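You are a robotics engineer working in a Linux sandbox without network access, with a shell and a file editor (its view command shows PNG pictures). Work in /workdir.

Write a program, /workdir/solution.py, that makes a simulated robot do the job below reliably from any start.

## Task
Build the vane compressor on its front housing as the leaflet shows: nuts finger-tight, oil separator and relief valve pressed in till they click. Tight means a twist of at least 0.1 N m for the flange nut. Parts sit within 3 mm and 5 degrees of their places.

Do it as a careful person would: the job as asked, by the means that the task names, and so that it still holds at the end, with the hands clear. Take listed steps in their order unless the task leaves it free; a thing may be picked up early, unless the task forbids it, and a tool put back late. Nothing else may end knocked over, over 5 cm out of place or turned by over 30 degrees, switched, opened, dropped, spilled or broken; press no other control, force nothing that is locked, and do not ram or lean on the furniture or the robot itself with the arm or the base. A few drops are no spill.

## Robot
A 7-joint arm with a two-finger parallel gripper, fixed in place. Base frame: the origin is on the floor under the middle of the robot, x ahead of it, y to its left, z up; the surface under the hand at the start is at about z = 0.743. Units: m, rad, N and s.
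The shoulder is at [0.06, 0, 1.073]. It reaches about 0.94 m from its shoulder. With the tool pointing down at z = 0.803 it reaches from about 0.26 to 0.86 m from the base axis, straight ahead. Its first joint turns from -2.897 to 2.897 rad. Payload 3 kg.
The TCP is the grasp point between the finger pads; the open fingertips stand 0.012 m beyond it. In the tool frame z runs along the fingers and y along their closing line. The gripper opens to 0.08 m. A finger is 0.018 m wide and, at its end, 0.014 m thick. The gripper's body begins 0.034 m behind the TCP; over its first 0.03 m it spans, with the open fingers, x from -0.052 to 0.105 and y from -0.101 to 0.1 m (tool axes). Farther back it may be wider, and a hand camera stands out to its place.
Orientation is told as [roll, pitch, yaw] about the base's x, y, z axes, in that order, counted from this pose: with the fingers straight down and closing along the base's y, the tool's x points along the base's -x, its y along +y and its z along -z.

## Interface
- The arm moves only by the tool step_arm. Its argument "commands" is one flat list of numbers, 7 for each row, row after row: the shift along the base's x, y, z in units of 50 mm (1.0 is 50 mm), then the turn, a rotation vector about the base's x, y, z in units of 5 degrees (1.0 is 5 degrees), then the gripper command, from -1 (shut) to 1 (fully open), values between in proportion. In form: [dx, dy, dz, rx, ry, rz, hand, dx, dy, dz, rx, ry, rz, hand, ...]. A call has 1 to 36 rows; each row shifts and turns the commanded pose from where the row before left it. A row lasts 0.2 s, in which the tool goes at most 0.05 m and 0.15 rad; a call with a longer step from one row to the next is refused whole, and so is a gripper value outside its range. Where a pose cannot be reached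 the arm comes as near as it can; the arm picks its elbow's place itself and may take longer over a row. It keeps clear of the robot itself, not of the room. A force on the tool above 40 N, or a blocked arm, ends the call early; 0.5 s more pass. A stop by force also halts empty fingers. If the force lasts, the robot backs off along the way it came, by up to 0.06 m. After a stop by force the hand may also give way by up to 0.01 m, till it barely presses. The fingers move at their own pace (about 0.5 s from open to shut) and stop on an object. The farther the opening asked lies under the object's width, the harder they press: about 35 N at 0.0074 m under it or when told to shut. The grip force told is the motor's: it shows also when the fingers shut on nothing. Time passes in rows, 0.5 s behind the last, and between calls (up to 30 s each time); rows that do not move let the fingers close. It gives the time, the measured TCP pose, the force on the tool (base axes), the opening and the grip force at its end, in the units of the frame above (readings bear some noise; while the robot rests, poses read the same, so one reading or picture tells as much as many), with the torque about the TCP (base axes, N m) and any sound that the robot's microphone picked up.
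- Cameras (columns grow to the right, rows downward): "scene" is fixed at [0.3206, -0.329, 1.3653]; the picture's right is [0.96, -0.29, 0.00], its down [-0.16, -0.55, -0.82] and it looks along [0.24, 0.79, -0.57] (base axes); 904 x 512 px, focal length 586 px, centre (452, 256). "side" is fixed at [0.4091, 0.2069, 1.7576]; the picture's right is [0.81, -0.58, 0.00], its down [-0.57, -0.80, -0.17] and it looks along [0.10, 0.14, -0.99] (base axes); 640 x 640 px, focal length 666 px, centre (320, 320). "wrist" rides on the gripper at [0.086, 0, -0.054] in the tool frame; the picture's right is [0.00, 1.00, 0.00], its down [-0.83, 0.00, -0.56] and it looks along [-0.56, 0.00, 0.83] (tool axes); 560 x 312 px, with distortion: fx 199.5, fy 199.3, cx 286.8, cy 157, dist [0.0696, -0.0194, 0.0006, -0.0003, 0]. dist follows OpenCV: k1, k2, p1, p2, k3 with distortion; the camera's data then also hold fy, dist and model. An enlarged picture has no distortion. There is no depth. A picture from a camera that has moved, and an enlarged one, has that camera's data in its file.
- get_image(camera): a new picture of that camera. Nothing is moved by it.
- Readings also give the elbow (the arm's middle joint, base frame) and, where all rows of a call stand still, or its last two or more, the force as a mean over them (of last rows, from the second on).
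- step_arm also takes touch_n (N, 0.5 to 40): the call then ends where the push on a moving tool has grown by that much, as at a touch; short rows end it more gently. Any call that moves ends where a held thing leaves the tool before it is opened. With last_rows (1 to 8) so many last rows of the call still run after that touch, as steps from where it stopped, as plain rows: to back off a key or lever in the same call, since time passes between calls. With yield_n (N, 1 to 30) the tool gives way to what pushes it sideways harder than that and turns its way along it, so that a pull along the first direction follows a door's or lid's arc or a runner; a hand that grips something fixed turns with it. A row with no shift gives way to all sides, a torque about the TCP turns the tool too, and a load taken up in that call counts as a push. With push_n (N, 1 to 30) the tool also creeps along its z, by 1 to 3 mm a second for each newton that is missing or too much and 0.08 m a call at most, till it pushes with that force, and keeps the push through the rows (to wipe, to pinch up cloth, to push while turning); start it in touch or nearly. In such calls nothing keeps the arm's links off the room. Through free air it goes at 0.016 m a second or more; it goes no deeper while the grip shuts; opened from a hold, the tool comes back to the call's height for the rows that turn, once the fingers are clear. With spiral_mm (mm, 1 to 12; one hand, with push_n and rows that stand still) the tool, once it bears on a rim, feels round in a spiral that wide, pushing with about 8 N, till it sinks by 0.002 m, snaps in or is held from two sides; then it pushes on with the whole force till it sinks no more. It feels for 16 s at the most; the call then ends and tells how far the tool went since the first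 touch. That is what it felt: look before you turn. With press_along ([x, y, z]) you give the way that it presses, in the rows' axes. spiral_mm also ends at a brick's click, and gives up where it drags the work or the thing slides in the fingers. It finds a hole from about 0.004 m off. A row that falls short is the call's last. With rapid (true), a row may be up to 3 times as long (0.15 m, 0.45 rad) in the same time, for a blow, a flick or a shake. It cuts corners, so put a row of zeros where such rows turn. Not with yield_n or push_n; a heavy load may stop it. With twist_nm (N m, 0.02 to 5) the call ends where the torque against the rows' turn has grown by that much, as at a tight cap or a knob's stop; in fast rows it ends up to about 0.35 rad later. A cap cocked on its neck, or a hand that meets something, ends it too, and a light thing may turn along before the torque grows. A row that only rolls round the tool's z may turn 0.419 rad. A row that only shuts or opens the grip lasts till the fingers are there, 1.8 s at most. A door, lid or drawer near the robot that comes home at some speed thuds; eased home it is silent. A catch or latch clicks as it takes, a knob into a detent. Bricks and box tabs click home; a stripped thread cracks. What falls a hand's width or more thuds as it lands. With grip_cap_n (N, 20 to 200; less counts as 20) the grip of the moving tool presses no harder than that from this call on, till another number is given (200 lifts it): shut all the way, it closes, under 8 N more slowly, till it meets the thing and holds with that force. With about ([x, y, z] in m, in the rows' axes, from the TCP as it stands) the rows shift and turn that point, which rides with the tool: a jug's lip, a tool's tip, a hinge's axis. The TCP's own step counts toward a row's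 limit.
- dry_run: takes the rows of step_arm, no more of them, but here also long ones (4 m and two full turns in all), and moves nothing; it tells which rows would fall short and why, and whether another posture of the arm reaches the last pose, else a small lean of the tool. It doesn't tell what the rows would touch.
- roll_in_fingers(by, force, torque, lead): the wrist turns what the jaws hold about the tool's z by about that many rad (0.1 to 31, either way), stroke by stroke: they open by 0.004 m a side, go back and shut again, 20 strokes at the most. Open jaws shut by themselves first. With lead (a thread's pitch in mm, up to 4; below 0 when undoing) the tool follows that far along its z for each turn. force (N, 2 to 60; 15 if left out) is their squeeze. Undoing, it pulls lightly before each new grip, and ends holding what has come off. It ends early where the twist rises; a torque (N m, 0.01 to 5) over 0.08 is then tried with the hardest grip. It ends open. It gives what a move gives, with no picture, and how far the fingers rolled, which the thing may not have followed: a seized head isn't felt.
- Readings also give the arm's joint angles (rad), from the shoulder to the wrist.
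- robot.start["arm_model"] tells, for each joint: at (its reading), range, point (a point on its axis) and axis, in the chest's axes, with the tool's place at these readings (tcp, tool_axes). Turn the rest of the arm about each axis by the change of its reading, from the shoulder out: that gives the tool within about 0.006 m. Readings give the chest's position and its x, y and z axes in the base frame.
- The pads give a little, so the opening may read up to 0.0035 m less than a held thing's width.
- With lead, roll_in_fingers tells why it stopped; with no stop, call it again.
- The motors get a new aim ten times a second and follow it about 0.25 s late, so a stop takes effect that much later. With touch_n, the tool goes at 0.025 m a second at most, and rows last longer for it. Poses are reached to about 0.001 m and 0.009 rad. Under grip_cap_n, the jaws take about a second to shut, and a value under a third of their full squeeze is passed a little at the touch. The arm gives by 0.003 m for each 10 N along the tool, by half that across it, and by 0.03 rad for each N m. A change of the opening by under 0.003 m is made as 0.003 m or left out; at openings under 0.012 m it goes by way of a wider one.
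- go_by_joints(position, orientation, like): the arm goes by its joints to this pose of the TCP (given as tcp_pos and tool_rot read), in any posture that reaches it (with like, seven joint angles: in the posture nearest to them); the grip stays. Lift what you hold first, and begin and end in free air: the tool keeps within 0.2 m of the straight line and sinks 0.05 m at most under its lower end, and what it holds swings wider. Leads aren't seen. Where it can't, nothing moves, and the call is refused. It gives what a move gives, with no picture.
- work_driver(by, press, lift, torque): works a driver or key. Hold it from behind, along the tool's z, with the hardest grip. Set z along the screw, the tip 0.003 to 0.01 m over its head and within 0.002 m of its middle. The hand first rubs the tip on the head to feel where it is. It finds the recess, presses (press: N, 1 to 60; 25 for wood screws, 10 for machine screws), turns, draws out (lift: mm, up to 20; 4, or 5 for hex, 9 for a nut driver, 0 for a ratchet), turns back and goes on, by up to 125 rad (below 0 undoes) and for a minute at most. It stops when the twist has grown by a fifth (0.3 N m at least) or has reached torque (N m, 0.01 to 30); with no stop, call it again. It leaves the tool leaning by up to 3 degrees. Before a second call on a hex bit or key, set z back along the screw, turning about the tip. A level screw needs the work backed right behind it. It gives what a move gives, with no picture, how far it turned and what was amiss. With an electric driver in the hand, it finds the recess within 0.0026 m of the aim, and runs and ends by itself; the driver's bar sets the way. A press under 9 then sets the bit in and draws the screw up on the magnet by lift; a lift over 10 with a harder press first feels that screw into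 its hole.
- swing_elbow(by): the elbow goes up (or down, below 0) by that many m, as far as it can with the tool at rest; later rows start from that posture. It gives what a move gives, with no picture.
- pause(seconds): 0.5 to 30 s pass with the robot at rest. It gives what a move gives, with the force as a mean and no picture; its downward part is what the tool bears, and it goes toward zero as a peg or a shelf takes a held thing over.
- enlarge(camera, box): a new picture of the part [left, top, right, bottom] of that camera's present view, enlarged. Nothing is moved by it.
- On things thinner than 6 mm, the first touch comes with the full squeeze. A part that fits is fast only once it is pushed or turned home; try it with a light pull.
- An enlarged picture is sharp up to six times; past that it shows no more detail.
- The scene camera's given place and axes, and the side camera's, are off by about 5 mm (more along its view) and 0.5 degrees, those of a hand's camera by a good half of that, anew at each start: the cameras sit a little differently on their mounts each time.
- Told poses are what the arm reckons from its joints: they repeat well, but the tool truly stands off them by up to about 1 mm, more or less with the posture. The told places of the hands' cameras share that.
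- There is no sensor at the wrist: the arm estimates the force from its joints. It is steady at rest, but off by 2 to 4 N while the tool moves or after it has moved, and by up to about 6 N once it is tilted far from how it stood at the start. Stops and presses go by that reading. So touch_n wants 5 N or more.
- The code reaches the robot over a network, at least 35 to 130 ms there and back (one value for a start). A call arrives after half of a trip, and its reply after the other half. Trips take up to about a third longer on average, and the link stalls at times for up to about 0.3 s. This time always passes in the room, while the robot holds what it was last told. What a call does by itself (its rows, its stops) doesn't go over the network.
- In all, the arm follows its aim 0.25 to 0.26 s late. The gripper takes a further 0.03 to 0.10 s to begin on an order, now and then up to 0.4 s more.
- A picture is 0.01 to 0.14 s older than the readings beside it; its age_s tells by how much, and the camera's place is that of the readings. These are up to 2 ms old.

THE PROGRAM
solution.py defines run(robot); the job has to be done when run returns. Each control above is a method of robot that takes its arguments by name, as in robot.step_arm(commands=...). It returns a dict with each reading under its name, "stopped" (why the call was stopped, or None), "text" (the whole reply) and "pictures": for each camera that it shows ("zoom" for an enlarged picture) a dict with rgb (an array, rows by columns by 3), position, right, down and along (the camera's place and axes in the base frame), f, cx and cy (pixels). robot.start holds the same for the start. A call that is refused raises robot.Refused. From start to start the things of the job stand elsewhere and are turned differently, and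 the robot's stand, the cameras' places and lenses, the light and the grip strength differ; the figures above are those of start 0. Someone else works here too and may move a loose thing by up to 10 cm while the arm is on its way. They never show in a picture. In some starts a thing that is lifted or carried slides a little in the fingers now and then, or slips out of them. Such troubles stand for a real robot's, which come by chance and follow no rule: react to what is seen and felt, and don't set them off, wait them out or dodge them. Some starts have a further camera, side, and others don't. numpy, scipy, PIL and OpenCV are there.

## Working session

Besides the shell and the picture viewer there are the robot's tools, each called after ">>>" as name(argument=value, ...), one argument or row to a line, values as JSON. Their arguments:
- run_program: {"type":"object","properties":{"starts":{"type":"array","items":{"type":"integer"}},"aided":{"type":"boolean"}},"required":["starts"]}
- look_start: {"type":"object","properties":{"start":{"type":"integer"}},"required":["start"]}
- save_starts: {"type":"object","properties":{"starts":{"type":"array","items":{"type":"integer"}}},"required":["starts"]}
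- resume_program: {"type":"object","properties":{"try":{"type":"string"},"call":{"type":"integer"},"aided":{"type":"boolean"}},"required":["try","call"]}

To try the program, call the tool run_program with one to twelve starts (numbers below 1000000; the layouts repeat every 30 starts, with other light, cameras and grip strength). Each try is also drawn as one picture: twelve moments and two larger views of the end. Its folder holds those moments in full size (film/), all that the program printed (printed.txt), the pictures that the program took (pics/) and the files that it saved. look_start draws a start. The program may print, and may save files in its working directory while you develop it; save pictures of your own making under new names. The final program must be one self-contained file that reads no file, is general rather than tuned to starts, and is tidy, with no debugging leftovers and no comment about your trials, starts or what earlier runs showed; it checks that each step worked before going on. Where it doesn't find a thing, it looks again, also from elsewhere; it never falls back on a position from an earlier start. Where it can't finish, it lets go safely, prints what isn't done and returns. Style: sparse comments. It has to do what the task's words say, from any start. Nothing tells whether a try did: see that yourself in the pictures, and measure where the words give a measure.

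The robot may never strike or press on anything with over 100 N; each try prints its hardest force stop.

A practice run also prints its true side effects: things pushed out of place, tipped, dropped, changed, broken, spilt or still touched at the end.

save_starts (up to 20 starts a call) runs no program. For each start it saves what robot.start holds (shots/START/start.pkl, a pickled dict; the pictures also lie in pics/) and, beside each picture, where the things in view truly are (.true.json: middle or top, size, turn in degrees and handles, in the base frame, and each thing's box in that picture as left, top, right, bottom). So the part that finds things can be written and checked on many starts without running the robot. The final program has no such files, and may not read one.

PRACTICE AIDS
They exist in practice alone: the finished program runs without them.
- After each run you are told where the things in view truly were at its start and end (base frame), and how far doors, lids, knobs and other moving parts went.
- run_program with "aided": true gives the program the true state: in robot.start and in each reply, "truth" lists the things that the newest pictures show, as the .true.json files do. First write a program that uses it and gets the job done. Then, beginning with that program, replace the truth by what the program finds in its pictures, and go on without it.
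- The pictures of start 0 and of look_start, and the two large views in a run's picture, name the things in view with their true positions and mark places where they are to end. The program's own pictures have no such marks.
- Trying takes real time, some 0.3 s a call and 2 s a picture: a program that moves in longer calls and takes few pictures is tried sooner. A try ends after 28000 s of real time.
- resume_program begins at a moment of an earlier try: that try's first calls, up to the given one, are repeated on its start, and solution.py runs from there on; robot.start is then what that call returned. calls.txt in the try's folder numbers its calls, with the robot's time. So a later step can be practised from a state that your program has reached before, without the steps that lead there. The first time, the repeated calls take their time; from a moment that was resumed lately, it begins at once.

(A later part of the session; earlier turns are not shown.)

```bash
cd /workdir && cat src/d_arm.py src/e_bench.py
```

```text
# ---------------------------------------------------------------- arm

DOWN = np.diag([-1.0, 1, -1, 1])
SHOULDER = np.array([60.0, 0, 1073])
WRIST_CAMERA = np.array([[0, -0.827, -0.562, 85], [1, 0, 0, 0], [0, -0.562, 0.827, -55], [0, 0, 0, 1]])
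MID_TWIST, TWIST_RANGE = 0.8, 2.7
STIFFNESS = 3.4


class Setback(Exception):
    """A step went wrong and may be tried again."""


class Slipped(Setback):
    """The part is not where it should be."""


class Blocked(Setback):
    """The robot ended a move early."""


class Unfinished(Exception):
    """The job cannot go on."""


def tool_pose(point, yaw, lean=np.zeros(3)):
    return shift(*point) @ turn(lean) @ spin(yaw) @ DOWN


def posture(tool):
    """The tool's lean, the arm's azimuth and the wrist's twist against it."""
    lean = swing(-EZ, tool[:3, 2])
    azimuth = heading(apply(tool, -207 * EZ) - SHOULDER)
    yaw = heading(-(turn(-lean) @ tool)[:3, 0])
    return lean, azimuth, wrap(yaw - azimuth - MID_TWIST) + MID_TWIST


def wrist_of(tool, lean, azimuth):
    return apply(tool, -207 * EZ) - apply(turn(lean), polar(88, azimuth))


def forearm(tool):
    wrist = wrist_of(tool, *posture(tool)[:2])
    back = SHOULDER - wrist
    bend = np.arccos(np.clip((back @ back + 393 ** 2 - 327 ** 2) / (2 * 393 * norm(back)), -1, 1))
    return shift(*wrist) @ spin(heading(back)) @ turn(-EY * (np.arcsin(unit(back)[2]) + 0.7 * bend))


def strain(tool):
    """0 where the arm is at ease, over 1 where it cannot hold the pose."""
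    lean, azimuth, twist = posture(tool)
    wrist = wrist_of(tool, lean, azimuth) - SHOULDER
    sideways = abs(lean @ polar(1, azimuth))
    return max(0, (norm(wrist) - 674) / 40, (260 - norm(wrist[:2])) / 80,
               (abs(twist - MID_TWIST) + 0.5 * sideways - TWIST_RANGE) / 0.3 + 1)


def glide(a, b, step, turn_step=0.13, eased=True):
    """Poses from a to b, turning the wrist the way that its joint allows."""
    (lean_a, *yaw_a), (lean_b, *yaw_b) = posture(a), posture(b)
    yaw_a, yaw_b = sum(yaw_a), sum(yaw_b)
    need = max(norm(b[:3, 3] - a[:3, 3]) / step, (abs(yaw_b - yaw_a) + norm(lean_b - lean_a)) / turn_step)
    speeds = np.ones(max(1, int(np.ceil(need))))
    if eased and need > 0.6:
        speeds = np.r_[0.4, speeds, 0.3]
    return [tool_pose(a[:3, 3] + s * (b[:3, 3] - a[:3, 3]), yaw_a + s * (yaw_b - yaw_a),
                      lean_a + s * (lean_b - lean_a)) for s in np.cumsum(speeds) / speeds.sum()]


class Arm:
    """The robot's moves. aim is the commanded pose; grasp is the tool's pose in the frame of the held thing."""

    def __init__(self, robot, bench):
        self.robot, self.bench, self.reading = robot, bench, robot.start
        self.aim, self.opening = self.pose, self.gap
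        self.camera = self.held = self.grasp = None
        self.held_gap = 0.0
        self.clicks = 0
        self.out_of_reach = []

    @property
    def pose(self):
        rotation = Rotation.from_euler('xyz', self.reading['tool_rot']).as_rotvec()
        return shift(*np.array(self.reading['tcp_pos']) * 1000) @ turn(rotation) @ DOWN

    @property
    def gap(self):
        return self.reading['finger_gap'] * 1000

    @property
    def force(self):
        return np.array(self.reading['ft_force'])

    @property
    def load_pose(self):
        return self.pose @ inv(self.grasp)

    def rows(self, start, poses):
        hand = float(np.clip(self.opening / 40 - 1, -1, 1))
        return [float(v) for a, b in zip([start] + poses, poses)
                for v in (*(b[:3, 3] - a[:3, 3]) / 50, *between(a, b) / (5 * DEG), hand)]

    def can_follow(self, poses):
        if all(strain(p) < 0.2 and norm(posture(p)[0]) < 0.2 for p in poses):
            return True
        try:
            reply = self.robot.dry_run(commands=self.rows(self.aim, poses[::-max(2, len(poses) // 30 + 1)][::-1]))
        except self.robot.Refused:
            note('dry run refused')  #DBG
            return False
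        if 'would fall short' in reply: note('dry', reply['text'][:200], desc(poses[-1]), np.array(posture(poses[-1])[0]), posture(poses[-1])[1:], strain(poses[-1]))  #DBG
        return 'would fall short' not in reply

    def reaches(self, tool):
        if not self.can_follow(glide(self.aim, shift(z=40) @ tool, 40, 0.2, False) + [tool]):
            self.out_of_reach.append(tool)
        return not self.fails_at(tool)

    def fails_at(self, tool):
        return any(norm(tool[:3, 3] - p[:3, 3]) < 30 and norm(between(tool, p)) < 0.15 for p in self.out_of_reach)

    def take(self, reading):
        self.reading = reading
        self.clicks += any(sound in str(reading.get('heard')) for sound in ('click', 'snap'))
        if reading.get('heard'): note('heard', reading['heard'])  #DBG

    def follow(self, poses, **options):
        """Runs one row for each pose; True if a touch ended it."""
        for k in range(0, len(poses), 36):
            start, batch = self.aim, poses[k:k + 36]
            self.take(self.robot.step_arm(commands=self.rows(start, batch), **options))
            why = self.reading['stopped'] or ''
            touched = 'as was asked' in why
            if touched:
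                way = unit(batch[-1][:3, 3] - start[:3, 3])
                self.aim = shift(*way * (way @ (self.pose[:3, 3] - batch[-1][:3, 3]))) @ batch[-1]
            else:
                self.aim = self.pose if why else batch[-1]
            if self.held and ('left the tool' in why or self.gap < 0.4 * self.held_gap):
                raise Slipped(f'the {self.held.shape.name} slipped out of the fingers')
            if touched:
                return True
            if why:
                raise Blocked(why)
        return False

    def move(self, goal, step=40, **options):
        return self.follow(glide(self.aim, goal, step, eased=not options), **options)

    def nudge(self, vector, step=15, **options):
        return self.move(shift(*vector) @ self.aim, step, **options)

    def travel(self, goal, opening=None):
        """Goes up, across and down to the goal; the fingers take the new opening once they are up."""
        opening = self.opening if opening is None else opening
        for ascent, rest in self.bench.routes(self.aim, goal, self.gap if self.held else opening, self.held, self.grasp):
            if self.can_follow(ascent + rest):
                if opening != self.opening:
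                    self.follow(ascent)
                    self.opening, ascent = opening, []
                self.follow(ascent + rest)
                if norm(self.pose[:3, 3] - goal[:3, 3]) > 3 or norm(between(self.pose, goal)) > 0.02:
                    note('off course', (self.pose - goal)[:3, 3], between(self.pose, goal))  #DBG
                    self.aim = self.pose
                    self.move(goal, 15)
                return
        raise Setback('no free way for the arm')

    def settle(self, goal, point=np.zeros(3), tolerance=0.6, tries=4):
        """Steers till a point that rides with the tool is where the goal pose has it."""
        self.follow(glide(self.aim, goal, 12) + [goal])
        for k in range(tries):
            miss, twist = apply(goal, point) - apply(self.pose, point), between(self.pose, goal)
            twist *= norm(twist) > 0.009
            if norm(miss * [1, 1, 0.6]) < tolerance + 0.06 * k and not twist.any():
                break
            miss -= np.cross(twist, goal[:3, :3] @ point)
            self.aim = placed(turn(-0.8 * twist) @ self.aim, self.aim[:3, 3] - 0.75 * miss)
            self.follow([goal] * 2)
        note('  settled', k, apply(self.pose, point) - apply(goal, point), between(goal, self.pose) * 100)  #DBG

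    def press(self, force):
        """Pushes down, giving way sideways, till the tool stands under the force or a part clicks; returns that pose."""
        bias, top, clicks = self.force * [1, 1, 0], self.pose[2, 3], self.clicks
        reached, still = self.pose, False
        for _ in range(16):
            load = self.force - bias
            note('  press', round(reached[2, 3] - top, 1), round(reached[2, 3] - self.aim[2, 3], 1), self.force, round(self.gap, 1))  #DBG
            if still and (load[2] > force - 2 or self.clicks > clicks) or reached[2, 3] < top - 45:
                break
            down = np.clip((force - load[2]) / STIFFNESS, still, 5)
            step = np.append(np.clip(load[:2] * 0.12, -1, 1), -down)
            try:
                self.follow([shift(*step * share) @ self.aim for share in (0.35, 0.7, 1)])
            except Blocked:
                return min(reached, self.pose, key=lambda p: p[2, 3])
            reached, still = self.pose, reached[2, 3] - self.pose[2, 3] < 0.2
        self.move(placed(self.aim, self.pose[:3, 3]), 6)
        return reached

    def feel_in(self):
        with suppress(Blocked):
            self.follow([self.aim] * 2, push_n=8, spiral_mm=3, press_along=[0, 0, -1])
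        note('spiral', self.reading['text'][-330:])  #DBG
        self.aim = self.pose

    def grip(self, opening):
        self.opening = opening
        self.follow([self.aim])

    def roll(self, angle, opening):
        """Sets the jaws, then turns about the tool's own axis."""
        self.opening = opening
        self.follow([self.aim @ spin(a) for a in np.linspace(0, angle, int(abs(angle) / 0.415) + 2)])

    def look(self, point, radius):
        """A wrist picture of the ball round a point."""
        q = apply(inv(self.pose @ WRIST_CAMERA), point)
        ray = q[:2] / max(q[2], 20)
        spread = min(ray @ ray, 2)
        centre = ray * 199.5 * (1 + 0.07 * spread - 0.02 * spread ** 2) + [287, 157]
        half = np.clip(radius / max(q[2], 20) * 210, 26, 156) * np.array([560 / 312, 1])
        centre = np.clip(centre, half, [560, 312] - half)
        box = [int(round(v)) for v in (*centre - half, *centre + half)]
        picture = self.robot.enlarge(camera='wrist', box=box)['pictures']['zoom']
        self.camera = self.camera or Camera(picture)
        return View(picture, self.camera, fingers(self.pose, self.gap))


# ---------------------------------------------------------------- bench

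AMPLE = 10.0


class Thing:
    """loose: still to be fitted; slack: still to be pressed or screwed home once it is on its seat."""

    def __init__(self, shape, pose, loose=True):
        self.shape, self.pose, self.loose = shape, pose, loose
        self.slack = shape in (BEARING, NUT, VALVE, SEPARATOR)
        self.setbacks = 0

    @property
    def centre(self):
        return apply(self.pose, self.shape.middle)


def nearest_twin(shape, pose, like):
    """The pose that looks the same and is turned least from another."""
    pose = min((pose @ twin for twin in shape.twins()), key=lambda p: -np.trace(p[:3, :3].T @ like[:3, :3]))
    return pose if shape.fold else pose @ spin(between(pose, like) @ pose[:3, 2])


def spacing(a, pose_a, b, pose_b, limit=AMPLE):
    if norm(apply(pose_a, a.middle) - apply(pose_b, b.middle)) > a.radius + b.radius + limit:
        return limit
    relative = inv(pose_b) @ pose_a
    return a.nearest(apply(inv(relative), b.feelers), b.nearest(apply(relative, a.feelers), limit))


class Bench:
    """What is known to stand where."""

    def __init__(self):
        self.table = 743.0
        self.things = []
        self.clutter = np.zeros((0, 3))

    def add(self, shape, pose, loose=True):
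        self.things.append(Thing(shape, pose, loose))
        self.explain_clutter(self.things[-1])
        return self.things[-1]

    def explain_clutter(self, thing):
        feet = apply(inv(thing.pose), self.clutter * [1, 1, 0] + EZ * (self.table + 5))
        self.clutter = self.clutter[thing.shape.distance(feet) > 28]

    def loose(self, shape):
        return [t for t in self.things if t.shape is shape and t.loose]

    def others(self, *skip):
        return [(t.shape, t.pose) for t in self.things if t not in skip]

    def room(self, shape, pose, skip=(), limit=AMPLE):
        room = min(shape.lowest(pose) - self.table, limit)
        for other, where in self.others(*skip):
            if room > 0:
                room = spacing(shape, pose, other, where, room)
        return room

    def clutter_room(self, tool, gap):
        bodies = [(HAND, tool)] + fingers(tool, gap)
        return min(shape.nearest(apply(inv(pose), self.clutter), 30) for shape, pose in bodies)

    def hand_room(self, tool, gap, skip=()):
        """Least free space round the hand; its body has to keep more than its fingers."""
        room = self.room(HAND, tool, skip, 1.5 * AMPLE) / 1.5
        for shape, pose in fingers(tool, gap):
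            if room > 0:
                room = self.room(shape, pose, skip, room)
        if room > 0 and tool[2, 2] > -0.97:
            room = self.room(FOREARM, forearm(tool), skip, room + 10) - 10
        return room

    def routes(self, start, goal, gap, held=None, grasp=None):
        """Free paths over everything on the table, as the poses of the way up and those of the rest."""
        def lowest(tool):
            bodies = [(HAND, tool)] + fingers(tool, gap) + ([(held.shape, tool @ inv(grasp))] if held else [])
            return min(shape.lowest(pose) for shape, pose in bodies)

        def room(tool):
            space = self.hand_room(tool, gap, [held])
            return self.room(held.shape, tool @ inv(grasp), [held], space) if held else space

        far = norm(goal[:2, 3] - start[:2, 3]) > 60
        hang = max(p[2, 3] - lowest(p) for p in [start] + glide(start, goal, 200, 0.3))
        base = max(start[2, 3], goal[2, 3], self.table + hang + 135 if far else 0)
        need = min(AMPLE, room(goal), max(room(start), 3)) - 1.5
        most = max(1, strain(start), strain(goal)) + 0.1
        step = 30 if held else 45
        for rise, pull in [(0, 0), (25, 0), (50, 0), (25, 70), (90, 0), (70, 140), (150, 70)]:
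            corners = [placed(p, [*p[:2, 3], base + rise]) for p in (start, goal)]
            if pull:
                corners[1:1] = [shift(*polar(-pull, heading(p[:3, 3]))) @ p for p in corners]
            legs = [(a, b) for a, b in zip([start] + corners, corners + [goal]) if not np.allclose(a, b, atol=1e-3)]
            checked = [p for a, b in legs if a is not start for p in glide(a, b, 22, 0.2, False)]
            if all(strain(p) < most and room(p) > need for p in checked):
                yield ([p for a, b in legs if a is start for p in glide(a, b, step)],
                       [p for a, b in legs if a is not start for p in glide(a, b, step)] + [goal])

    def viewpoints(self, point, distance, yaw, skip=()):
        """Tool poses that show a point to the wrist camera, those near a wanted yaw first."""
        outward = -polar(1, heading(point - SHOULDER) + np.pi / 2)
        target = apply(WRIST_CAMERA, distance * unit(np.array([0, -0.25, 1])))
        options = []
        for swerve, lean, back in itertools.product(np.arange(-6, 6) * 30 * DEG, (0, 0.15, 0.3, 0.5), (0, 40, 90)):
            tool = tool_pose(point, yaw + swerve, outward * lean) @ shift(*-target - back * EZ)
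            if strain(tool) < 0.9:
                options.append((abs(swerve) + 2 * lean + back / 60, tool))
        for _, tool in sorted(options, key=lambda o: o[0]):
            if (self.hand_room(tool, 80) > 9 and self.clutter_room(tool, 80) > 20
                    and self.in_sight(point, tool, skip)):
                yield tool

    def in_sight(self, point, tool, skip=()):
        eye = apply(tool, WRIST_CAMERA[:3, 3])
        spot = (point + 12 * unit(eye - point))[None]
        return not any(shape.hides(apply(inv(pose), spot), apply(inv(pose), eye))[0] for shape, pose in self.others(*skip))
```

```bash
cd /workdir && cat src/f_survey.py src/g_plan.py
```

```text
# ---------------------------------------------------------------- survey

SCATTERED = {PLATE: 1, CYLINDER: 1, ROTOR: 1, BEARING: 2, NUT: 4, SLEEVE: 2}
RACKED = {VANE: [(-57, 26 * k, 5) for k in range(-2, 3)], VALVE: [(-7, -44, 10)], SEPARATOR: [(55, -43.5, 10)]}
SWEEP = [(x, y) for k, x in enumerate((-300, -110, 80, 270, 450)) for y in (-240, -80, 70)[::1 if k % 2 else -1]]
CLUTTER_HEIGHT = 105
ON_SIDE, ON_HEAD = turn(EY * 90 * DEG), turn(EY * np.pi)
# Ways in which a part can lie, each with the number of headings that look alike.
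FALLEN = {
    BEARING: [(ON_SIDE, 2)],
    SLEEVE: [(ON_SIDE, 2)],
    VANE: [(turn(EX * 90 * DEG), 2), (ON_SIDE, 2)],
    NUT: [(turn(EY * 97 * DEG) @ spin(30 * DEG), 1), (ON_HEAD, 6)],
    VALVE: [(ON_SIDE @ spin(30 * DEG), 1), (ON_HEAD, 6)],
    SEPARATOR: [(ON_SIDE, 1), (ON_HEAD, 0)],
    ROTOR: [(ON_SIDE @ spin(k * 24 * DEG), 1) for k in range(3)]}


def resting_stances(shape, height):
    return [stance for pose, fold in [(np.eye(4), shape.fold)] + FALLEN.get(shape, [])
            for stance in headings(shape, shift(z=height - shape.lowest(pose)) @ pose, fold)]


class Survey:
    """Finds things with the cameras and enters them in the bench."""

    def __init__(self, arm, bench):
        self.arm, self.bench = arm, bench
        self.housing = self.tray = None
        self.views = []

    def on_table(self, x, y):
        return apply(self.housing.pose, [x, y, -FACE_HEIGHT])

    def stand_over(self, point, distance, swerve=0.0, skip=()):
        yaw = heading(self.housing.pose[:3, 1]) + swerve
        for tool in itertools.islice(self.bench.viewpoints(point, distance, yaw, skip), 4):
            try:
                self.arm.travel(tool, 80)
                return True
            except Setback:
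                continue
        return False

    def watch(self, point, radius, skip=(), distance=150):
        """Pictures of a point from ever other sides, beginning where the arm is if that shows it well."""
        sides = []
        for swerve in (None, 0, 1.6, -1.6, 3.1):
            if swerve is not None:
                side = heading(self.housing.pose[:3, 1]) + swerve
                if any(abs(wrap(side - s)) < 0.8 for s in sides) or not self.stand_over(point, distance, swerve, skip):
                    continue
            camera = self.arm.pose @ WRIST_CAMERA
            ray = point - camera[:3, 3]
            if swerve is not None or (0.6 < norm(ray) / distance < 1.4 and unit(ray)[2] < -0.6
                                      and unit(ray) @ camera[:3, 2] > 0.88 and self.bench.in_sight(point, self.arm.pose, skip)):
                sides.append(heading(-self.arm.pose[:3, 0]))
                yield self.arm.look(point, radius)

    def overviews(self):
        """Pictures of the fixed cameras, the later ones with the arm out of their way."""
        pictures = self.arm.robot.start['pictures']
        for rise in (0, 60, 60):
            if rise:
                self.arm.move(shift(z=rise) @ spin(0.4) @ self.arm.aim)
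            for name in ('scene', 'side'):
                if name in pictures:
                    picture = self.arm.robot.get_image(camera=name)['pictures'][name] if rise else pictures[name]
                    yield View(picture, Camera(picture))

    def take_stock(self):
        for scene in self.overviews():
            stances = upright(HOUSING, self.bench.table + FACE_HEIGHT)
            score, seen = best_of(detect(HOUSING, scene, stances, SHOULDER, 900, LEVEL))
            note('housing', round(score, 2), seen is not None and desc(seen))  #DBG
            if score > 0.4 and self.calibrate(seen):
                break
        else:
            raise Setback('the front housing is not in sight')
        scene.told = shift(*self.housing.pose[:3, 3] - seen[:3, 3]) @ scene.told
        refine(HOUSING, self.housing.pose, [scene], FIXED, spread=3, camera=scene.camera)
        candidates, close, sure = [], [], []
        for point, view in self.sweep(0):
            close.append(view)
            self.views += [view, self.arm.look(point, 900)]
            for shape in [s for s in SCATTERED if s not in sure]:
                found = detect(shape, view, upright(shape, self.bench.table), point, 150)
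                candidates += [(shape, pose) for score, pose in found if score > 0.35]
                if SCATTERED[shape] == 1 and best_of(found)[0] > 0.72:
                    sure.append(shape)
        self.bench.things = [self.housing]
        self.enter_fixtures(scene)
        self.enter_parts(candidates, close)
        self.enter_clutter()

    def calibrate(self, pose):
        """Measures the housing from all round and by touch, and with it the wrist camera's mount."""
        arm, bench = self.arm, self.bench
        bench.things = []
        self.housing = bench.add(HOUSING, pose, False)
        bench.add(LEAFLET, pose @ shift(0, 140, -FACE_HEIGHT), False)
        bench.table = pose[2, 3] - FACE_HEIGHT
        views = []
        for swerve, lean, distance in [(0, (0, 0), 200), (-95, (0, 0), 150), (-45, (0, -0.35), 150), (0, (0.4, 0), 160),
                                       (45, (0, 0.35), 150), (175, (0, 0), 150), (100, (0, 0), 150), (20, (0, 0), 320)]:
            target = apply(WRIST_CAMERA, distance * unit(np.array([0, -0.1, 1])))
            middle = apply(pose, 20 * EZ)
            for outward in (0, 0.1, 0.2, 0.3, 0.45):
                tool = tool_pose(middle, heading(pose[:3, 1]) + swerve * DEG, pose[:3, :2] @ np.add(lean, [outward, 0]))
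                tool = tool @ shift(*-target)
                while min(s.lowest(p) for s, p in fingers(tool, 80) + [(HAND, tool)]) < bench.table + 135:
                    tool = tool @ shift(*-5 * unit(target - WRIST_CAMERA[:3, 3]))
                if strain(tool) < 0.9 and bench.hand_room(tool, 80) > 9:
                    try:
                        arm.travel(tool, 80)
                    except Setback:
                        continue
                    views.append(arm.look(middle, 70))
                    break
            if len(views) == 1:
                stances = [shift(z=pose[2, 3] + z) @ spin(heading(pose[:3, 0]) + a + half)
                           for z, a, half in lattice(np.arange(-10, 11, 5), [-0.05, 0, 0.05], [0, np.pi])]
                score, pose = best_of(detect(HOUSING, views[0], stances, pose[:3, 3], 45, LEVEL))
                note('housing close', round(score, 2))  #DBG
                if score < 0.4:
                    return False
                self.housing.pose, bench.table = pose, pose[2, 3] - FACE_HEIGHT
        for spread in (4, 2, 1):
            pose = refine(HOUSING, pose, views, LEVEL, spread=spread, camera=arm.camera)
        note('calibrated', desc(pose), arm.camera.mount[:3, 3], between(np.eye(4), arm.camera.mount) * 100, np.array([match(HOUSING, pose, [v]) for v in views]))  #DBG
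        if match(HOUSING, pose, views) < 0.45:
            return False
        self.housing.pose = pose
        arm.travel(tool_pose(apply(pose, (FINGERTIP + 30) * EZ), heading(pose[:3, 1])), 0)
        views.append(arm.look(apply(pose, 10 * EZ), 60))
        arm.nudge(-24 * EZ)
        if arm.nudge(-12 * EZ, 1.2, touch_n=6):
            pose = placed(pose, [*pose[:2, 3], arm.pose[2, 3] - FINGERTIP])
        for spread in (2, 1, 0.6):
            pose = refine(HOUSING, pose, views, spread=spread, camera=arm.camera)
        note('touched', desc(pose), arm.camera.mount[:3, 3], between(np.eye(4), arm.camera.mount) * 100, np.array([match(HOUSING, pose, [v]) for v in views]))  #DBG
        note('   per view', np.array([(refine(HOUSING, pose, [v], LEVEL, spread=.7) - pose)[:3, 3] for v in views]).ravel().round(1))  #DBG
        self.housing.pose, bench.table = pose, pose[2, 3] - FACE_HEIGHT
        return True

    def sweep(self, swerve, offset=(0, 0)):
        for spot in SWEEP:
            point = self.on_table(*np.add(spot, offset))
            if self.stand_over(point, 290, swerve, self.bench.things):
                yield point, self.arm.look(point, 110)

    def enter_fixtures(self, scene):
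        housing, table = self.housing.pose, self.bench.table
        facing = [shift(z=table) @ spin(heading(housing[:3, 0]) + a * DEG) for a in range(-12, 13, 2)]
        self.enter_fixture(LEAFLET, scene, facing, self.on_table(0, 230), 250, lattice(np.arange(-200, 201, 10), [12], [0]))
        footprint = lattice(*[np.arange(-65, 66, 13)] * 2, [0])
        self.tray = self.enter_fixture(TRAY, scene, upright(TRAY, table), housing[:3, 3], 450, footprint)
        for shape, places in RACKED.items():
            for place in places:
                self.bench.add(shape, self.tray.pose @ shift(*place))

    def enter_fixture(self, shape, scene, stances, around, reach, footprint):
        screens, scored = self.bench.others(), []
        for view in [scene] + self.views[1::2]:
            for _, pose in detect(shape, view, stances, around, reach, keep=6)[:3]:
                for spread in (10, 3):
                    pose = refine(shape, pose, self.views, screens=screens, spread=spread)
                covered = 1 - bare_share(apply(pose, footprint), self.views).mean()
                scored.append((match(shape, pose, self.views, screens) * covered ** 2, pose))
            score, pose = best_of(scored)
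            note(shape.name, [round(float(s), 2) for s, _ in scored], pose is not None and desc(inv(self.housing.pose) @ pose))  #DBG
            if score > 0.35:
                return self.bench.add(shape, pose, False)
        raise Setback(f'the {shape.name} is not in sight')

    def is_free(self, shape, pose):
        middle = apply(pose, shape.middle)
        return (self.bench.room(shape, shift(z=3) @ pose) > -0.7
                and all(norm(t.centre - middle) > 10 for t in self.bench.things))

    def enter_parts(self, candidates, views):
        """Enters the best-confirmed of the (shape, pose) candidates, large parts first."""
        for large in (True, False):
            scored, screens = [], self.bench.others()
            for shape, pose in candidates:
                if (shape.size > 60) == large and self.is_free(shape, pose):
                    showing = [v for v in views if v.shows(v.project(apply(pose, shape.middle)), 10)]
                    fits = [(refine(shape, pose, [v], screens=screens), [v], screens) for v in showing]
                    sight = np.array([evidence(shape, *fit)[2] for fit in fits])
                    score = sight @ [match(shape, *fit) for fit in fits] / max(sight.sum(), 0.6)
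                    scored.append((score, shape, refine(shape, pose, showing, screens=screens)))
            for score, shape, pose in sorted(scored, key=lambda c: -c[0]):
                if score > 0.3 and self.is_free(shape, pose): note('   ', shape.name, round(score, 2), desc(inv(self.housing.pose) @ pose), len(self.bench.loose(shape)) < SCATTERED[shape])  #DBG
                if score > 0.4 and len(self.bench.loose(shape)) < SCATTERED[shape] and self.is_free(shape, pose):
                    self.bench.add(shape, pose)

    def enter_clutter(self):
        """Takes whatever else covers the table for as tall as a bottle."""
        ground = apply(self.housing.pose, lattice(np.arange(-500, 560, 7), np.arange(-400, 180, 7), [6 - FACE_HEIGHT]))
        feet = ground[bare_share(ground, self.views) < 0.3]
        feet = feet[bare_share(feet, self.views, self.bench.others()) < 0.3]
        self.bench.clutter = (feet[:, None] + np.linspace(0, CLUTTER_HEIGHT - 6, 6)[:, None] * EZ).reshape(-1, 3)
        for thing in self.bench.things:
            self.bench.explain_clutter(thing)

    def supports(self):
        """Tops on which a fallen part can lie, as (height, middle, radius)."""
        housing = self.housing.pose[:3, 3]
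        fitted = [t.shape for t in self.bench.things if not t.loose]
        deck = housing[2] + 40 * (CYLINDER in fitted) + 14 * (PLATE in fitted)
        return [(self.bench.table, housing, 2000), (self.bench.table + TRAY_TOP, self.tray.centre, 125),
                (self.bench.table + 10, housing, 95), (deck, housing, 52)]

    def suspects(self, shape, view, point, reach):
        screens, found = self.bench.others(), []
        for height, middle, radius in self.supports():
            if norm((middle - point)[:2]) < radius + reach:
                area = (point, reach) if reach < radius else (middle, radius)
                found += detect(shape, view, resting_stances(shape, height), *area, screens=screens, keep=10)
        for place in RACKED.get(shape, []):
            pose = refine(shape, self.tray.pose @ shift(*place), [view], screens=screens)
            found.append((match(shape, pose, [view], screens), pose))
        return sorted((c for c in found if c[0] > 0.33 and self.is_free(shape, shift(z=2) @ c[1])
                       and self.bench.room(shape, c[1]) < 4 and evidence(shape, c[1], [view], screens)[2] > 0.4),
                      key=lambda c: -c[0])

    def confirm(self, shape, pose):
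        """Looks closely at a suspected part from two sides; its pose, or None."""
        screens, views = self.bench.others(), []
        suspect = self.bench.add(shape, pose)
        for view in itertools.islice(self.watch(suspect.centre, shape.radius + 12, [suspect], 130 + shape.size), 2):
            views.append(view)
            fits = [refine(shape, pose, views, slack, screens=screens, spread=spread)
                    for slack in (RESTING, LOOSE) for spread in (1, 3)]
            scored = [(match(shape, p, views, screens), p) for p in fits]
            score, pose = best_of(scored[:2] if best_of(scored[:2])[0] > 0.75 * best_of(scored)[0] else scored)
            note('  confirm', shape.name, np.array([match(shape, p, views, screens) for p in fits]), desc(inv(self.housing.pose) @ pose)); show(view, [(shape, pose)], screens, f'confirm {score:.2f}')  #DBG
            if score < 0.3:
                break
        self.bench.things.remove(suspect)
        return pose if views and score > 0.43 and self.is_free(shape, pose) else None

    def search(self, shape, looks, reach):
        refuted = []
        for point, view in looks:
            suspects = self.suspects(shape, view, point, reach)
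            note('  suspects', [(round(float(s), 2), desc(inv(self.housing.pose) @ p)) for s, p in suspects[:4]]); show(view, [(shape, p) for _, p in suspects[:3]], (), 'search')  #DBG
            for score, pose in suspects[:2]:
                middle = apply(pose, shape.middle)
                if all(norm(middle - spot) > 15 or score > earlier + 0.08 for earlier, spot in refuted):
                    pose = self.confirm(shape, pose)
                    if pose is not None:
                        return self.bench.add(shape, pose)
                    refuted.append((score, middle))
        return None

    def search_near(self, shape, point):
        point = np.array([*point[:2], self.bench.table])
        looks = ((point, view) for view in itertools.islice(self.watch(point, 120, self.bench.things, 270), 3))
        return self.search(shape, looks, 150)

    def search_everywhere(self, shape):
        return self.search(shape, itertools.chain(self.sweep(0), self.sweep(1.6, (-95, -70)), self.sweep(-1.2, (-95, 60))), 160)


# ---------------------------------------------------------------- grasps

PAD_HALF = 8.8
MOST_LEAN = 48 * DEG
STEEP = (0, 10, 20, 30, 45)
ANY_PITCH = STEEP + (55, 65, 90, 135, 155, 180)
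Grasp = namedtuple('Grasp', 'cost pose width')
Plan = namedtuple('Plan', 'cost part grasp tool opening seat release')


def pinches(width, span, floors, at=np.eye(4), breadth=0.0, overhangs=(), pitches=ANY_PITCH, cost=0.0):
    """Grasps that close along y on a strip that runs along z.

    floors: how near the pads come to the part's far end; overhangs: how far they reach past the strip's middle.
    """
    strip = lattice(np.linspace(-0.4, 0.4, 3) * breadth, [0], np.arange(*span, 0.5))
    for pitch in sorted({sign * p * DEG for p in pitches for sign in (1, -1)}):
        extent = PAD_HALF * (abs(np.cos(pitch)) + abs(np.sin(pitch)))
        offsets = [0] + [sign * (extent - o) for o in overhangs for sign in (1, -1) if o < extent]
        for offset, floor in itertools.product(offsets, floors):
            height = floor + extent if abs(pitch) < 2 else span[1] - floor - extent
            pad = shift(offset, 0, height) @ turn(EY * pitch) @ DOWN
            contact = (abs(apply(inv(pad), strip)) < PAD_HALF).all(1).sum() / 6
            if contact > 2:
                weakness = (0.07 * max(12 - contact, 0) + 2 / contact + 0.04 * abs(offset)
                            + 0.03 * max(floor - max(span[1] - 21, floors[0]), 0))
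                yield Grasp(cost + abs(pitch) + weakness, at @ pad @ shift(z=PAD_HALF - FINGERTIP), width)


@cache
def grasps(shape):
    walls = [(16.8, spin(a) @ shift(y=41.5) @ spin(b)) for a in (np.pi / 2, -np.pi / 2) for b in (0, np.pi)]
    walls += [(22.8, spin(a) @ shift(y=38.5) @ spin(b)) for a in (0, np.pi) for b in (0, np.pi)]
    families = {
        BEARING: [pinches(24, (1, 14.6), (1.5, 4.5), overhangs=(10,))],
        CYLINDER: [pinches(width, (0, 40), (21, 26), at, pitches=STEEP, cost=width / 60) for width, at in walls],
        ROTOR: [pinches(16, (78, 102), (81, 85), spin(k * 14.4 * DEG), pitches=STEEP + (65, 90)) for k in range(5)],
        VANE: [pinches(4, (1, 38.5), (12, 18, 27), breadth=14, overhangs=(6.5,)),
               pinches(16, (1, 38.5), (12, 18), spin(np.pi / 2), 2.2, (1.5,), cost=0.5)],
        SLEEVE: [pinches(13, (1, 38.4), (12, 18, 24), overhangs=(5.3,))],
        PLATE: [pinches(36, (14, 25.5), (15.5,), spin(k * 15 * DEG), pitches=STEEP) for k in range(24)],
        NUT: [pinches(13, (2.5, 18), (1.5, 7), breadth=7, overhangs=(5.8,)),
              pinches(14.9, (2.5, 18), (1.5, 7), spin(30 * DEG), overhangs=(5.8,), cost=1)],
        VALVE: [pinches(14, (18, 36.5), (12, 21, 28), spin(k * 15 * DEG), overhangs=(5.8,)) for k in range(4)],
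        SEPARATOR: [pinches(22, (8, 41.5), (14, 21, 28), overhangs=(9.5,))]}[shape]
    if shape in FALLEN:
        _, half, length = shape.high
        across_ends = shift(0, -half, length / 2) @ turn(-EX * np.pi / 2)
        families.append(pinches(length, (0, 2 * half), (half / 4,), across_ends, 10, (4,), STEEP, cost=1))
    return sorted(itertools.chain(*families), key=lambda g: g.cost)


class Seat:
    """Where a part goes, in its host's frame.

    mouth: the height over the seat at which the part begins to enter; depths: how far it is led in before
    it is let go, the deepest first; guide: the thing by which the camera finds the seat.
    """

    def __init__(self, shape, host, local, mouth, depths, guide=None):
        self.shape, self.host, self.local = shape, host, local
        self.mouth, self.depths, self.guide = mouth, depths, guide or host

    @property
    def pose(self):
        return self.host.pose @ self.local

    def depth(self, pose):
        return self.mouth + (apply(self.pose, self.shape.middle) - apply(pose, self.shape.middle))[2]

    def placements(self, grasp):
        """(cost, pose) pairs in which the part can be let go."""
        poses = [self.pose @ twin for twin in self.shape.twins()]
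        if self.shape is NUT:
            square = tilt(grasp @ DOWN) < 4 * DEG and norm(grasp[:2, 3]) < 2.2 and np.cos(6 * heading(grasp[:3, 0])) > 0
            poses = [pose for pose in poses if square and posture(pose @ grasp)[2] > 0]
        return [(0.01 * (self.depths[0] - depth), shift(z=self.mouth - depth) @ pose)
                for depth in self.depths for pose in poses]


class Spot:
    """A free place on the table, where a part is set down to be taken anew."""
    depths, guide = (-2,), None

    def __init__(self, shape, point):
        self.shape, self.point = shape, point

    def depth(self, pose):
        return self.point[2] - self.shape.lowest(pose)

    def placements(self, grasp):
        rocks = {BEARING: (0, 12, 24), NUT: (0, 10, 20), VANE: (), VALVE: (), SEPARATOR: ()}.get(self.shape, (0,))
        stances = [(angle * DEG, spin(k * 15 * DEG) @ turn(grasp[:3, 1] * sign * angle * DEG))
                   for angle in rocks for sign in (1, -1) for k in range(24)]
        if self.shape in FALLEN:
            hinge = EX if abs(grasp[2, 1]) > 0.9 else grasp[:3, 1]
            for angle, sign, way in lattice((90, 115) if self.shape is NUT else (90,), (1, -1), (90, 135, 180)):
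                lying = turn(hinge * sign * angle * DEG)
                stances.append((2 + angle * DEG, spin(heading(self.point) + way * DEG - heading(lying[:3, 2])) @ lying))
        poses = [(cost, shift(*self.point - apply(s, self.shape.middle) * [1, 1, 0] - EZ * self.shape.lowest(s)) @ s)
                 for cost, s in stances]
        return [(cost + drop, shift(z=drop) @ pose) for cost, pose in poses for drop in (0, 4, 12)]


class Planner:
    def __init__(self, arm, bench):
        self.arm, self.bench = arm, bench

    def crowding(self, tool, gap, part):
        """The cost of what stands close to the hand; infinite if the hand has no room."""
        rooms = []
        for rise, least in ((0, 0.2), (3, 1.2), (9, 1.2), (25, 1.2)):
            rooms.append(self.bench.hand_room(shift(z=rise) @ tool, gap, [part]))
            if rooms[-1] < least:
                return np.inf
        clutter = self.bench.clutter_room(tool, gap)
        return 0.6 * ramp(rooms[1], 3.5, 1.2) + 0.4 * ramp(rooms[2], 9, 2) + 1.5 * ramp(clutter, 25, 5) + 4 * (clutter < 3)

    def easiest(self, options, gaps, part, budget=np.inf, path=(np.eye(4),)):
        """Of (cost, tool) options and (cost, gap) openings the best that the arm can take, as (cost, tool, gap)."""
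        ranked, now = [], sum(posture(self.arm.aim)[1:])
        for cost, tool in options:
            if -tool[2, 2] > np.cos(MOST_LEAN) and abs(tool[2, 1]) < 0.55 and strain(tool) < 0.95:
                lean, azimuth, twist = posture(tool)
                effort = max(strain(tool), strain(shift(z=50) @ tool))
                ranked.append((cost + 0.5 * norm(lean) + 1.2 * effort ** 2 + abs(tool[2, 1])
                               + 0.04 * abs(azimuth + twist - now) + 0.01 * (twist - MID_TWIST) ** 2, tool))
        best = budget, None, None
        for cost, tool in sorted(ranked, key=lambda r: r[0]):
            if cost > best[0] - 0.05 or self.bench.room(HAND, tool, [part]) < 1:
                continue
            for extra, gap in gaps:
                if cost + extra < best[0]:
                    total = cost + extra + max(self.crowding(step @ tool, gap, part) for step in path)
                    if total < best[0] and not self.arm.fails_at(tool):
                        best = total, tool, gap
        return best

    def release_pose(self, part, grasp, width, seat, budget=np.inf):
        options = [(cost, pose @ grasp) for cost, pose in seat.placements(grasp)]
        return self.easiest(options, [(0, width + 7), (0.15, width + 3.5)], part, budget)

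    def choose(self, part, seat):
        shape, pose, best = part.shape, part.pose, None
        if shape.fold == 0 and tilt(pose) > 0.2:
            pose = pose @ spin(np.arctan2(pose[2, 1], pose[2, 0]))
        for grasp in grasps(shape):
            if best and grasp.cost > (best.cost + best.grasp.cost) / 2:
                break
            if not any(-(p @ grasp.pose)[2, 2] > np.cos(MOST_LEAN) for _, p in seat.placements(grasp.pose)):
                continue
            gaps = [(0, grasp.width + 14), (0.15, grasp.width + 8), (0.6, grasp.width + 4.5)]
            options = [(0, pose @ twin @ grasp.pose) for twin in shape.twins()]
            budget = (best.cost if best else np.inf) - grasp.cost
            taking, tool, gap = self.easiest(options, gaps, part, budget)
            bodies = [(HAND, grasp.pose)] + fingers(grasp.pose, grasp.width + 2.5)
            if tool is None or any(spacing(*body, shape, np.eye(4)) < 0 for body in bodies):
                continue
            giving, release, _ = self.release_pose(part, grasp.pose, grasp.width, seat, budget - taking)
            if release is not None:
                best = Plan(grasp.cost + taking + giving, part, grasp, tool, gap, seat, release)
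        return best

    def plan(self, part, seat):
        """How to take a part so that it can be brought to the seat; None if there is no way."""
        for _ in range(15):
            plan = self.choose(part, seat)
            if not plan or self.arm.reaches(plan.tool) and self.arm.reaches(plan.release):
                return plan
        return None

    def drag(self, part, way):
        """How to draw a part along with a fingertip on its top, as tool pose and opening; None if there is no room."""
        path = [shift(*way * share) for share in (0, 0.33, 0.66, 1)]
        rooms = [self.bench.room(part.shape, shift(z=3) @ step @ part.pose, [part]) for step in path]
        if min(rooms) < min(rooms[0], 2) - 0.2:
            return None
        top = np.append(part.centre[:2], apply(part.pose, part.shape.feelers)[:, 2].max())
        outward = -polar(1, heading(top - SHOULDER) + np.pi / 2)
        for gap in (0, 80):
            options = []
            for yaw, lean, side, offset in lattice(np.arange(24) * 15 * DEG, (0, 0.15, 0.25, 0.35, 0.5), (1, -1), (0, 5, -5)):
                tool = tool_pose(np.zeros(3), yaw, outward * lean)
                tips = apply(tool, lattice([offset - PAD_HALF, offset + PAD_HALF], side * (gap / 2 + np.array([0, 14])), [FINGERTIP]))
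                contact = np.average(tips, axis=0, weights=np.exp(tips[:, 2].min() - tips[:, 2]))
                options.append((0.05 * abs(offset), shift(*top - contact) @ tool))
            tool = self.easiest(options, [(0, gap)], part, path=path)[1]
            if tool is not None and self.arm.reaches(tool):
                return tool, gap
        return None
```

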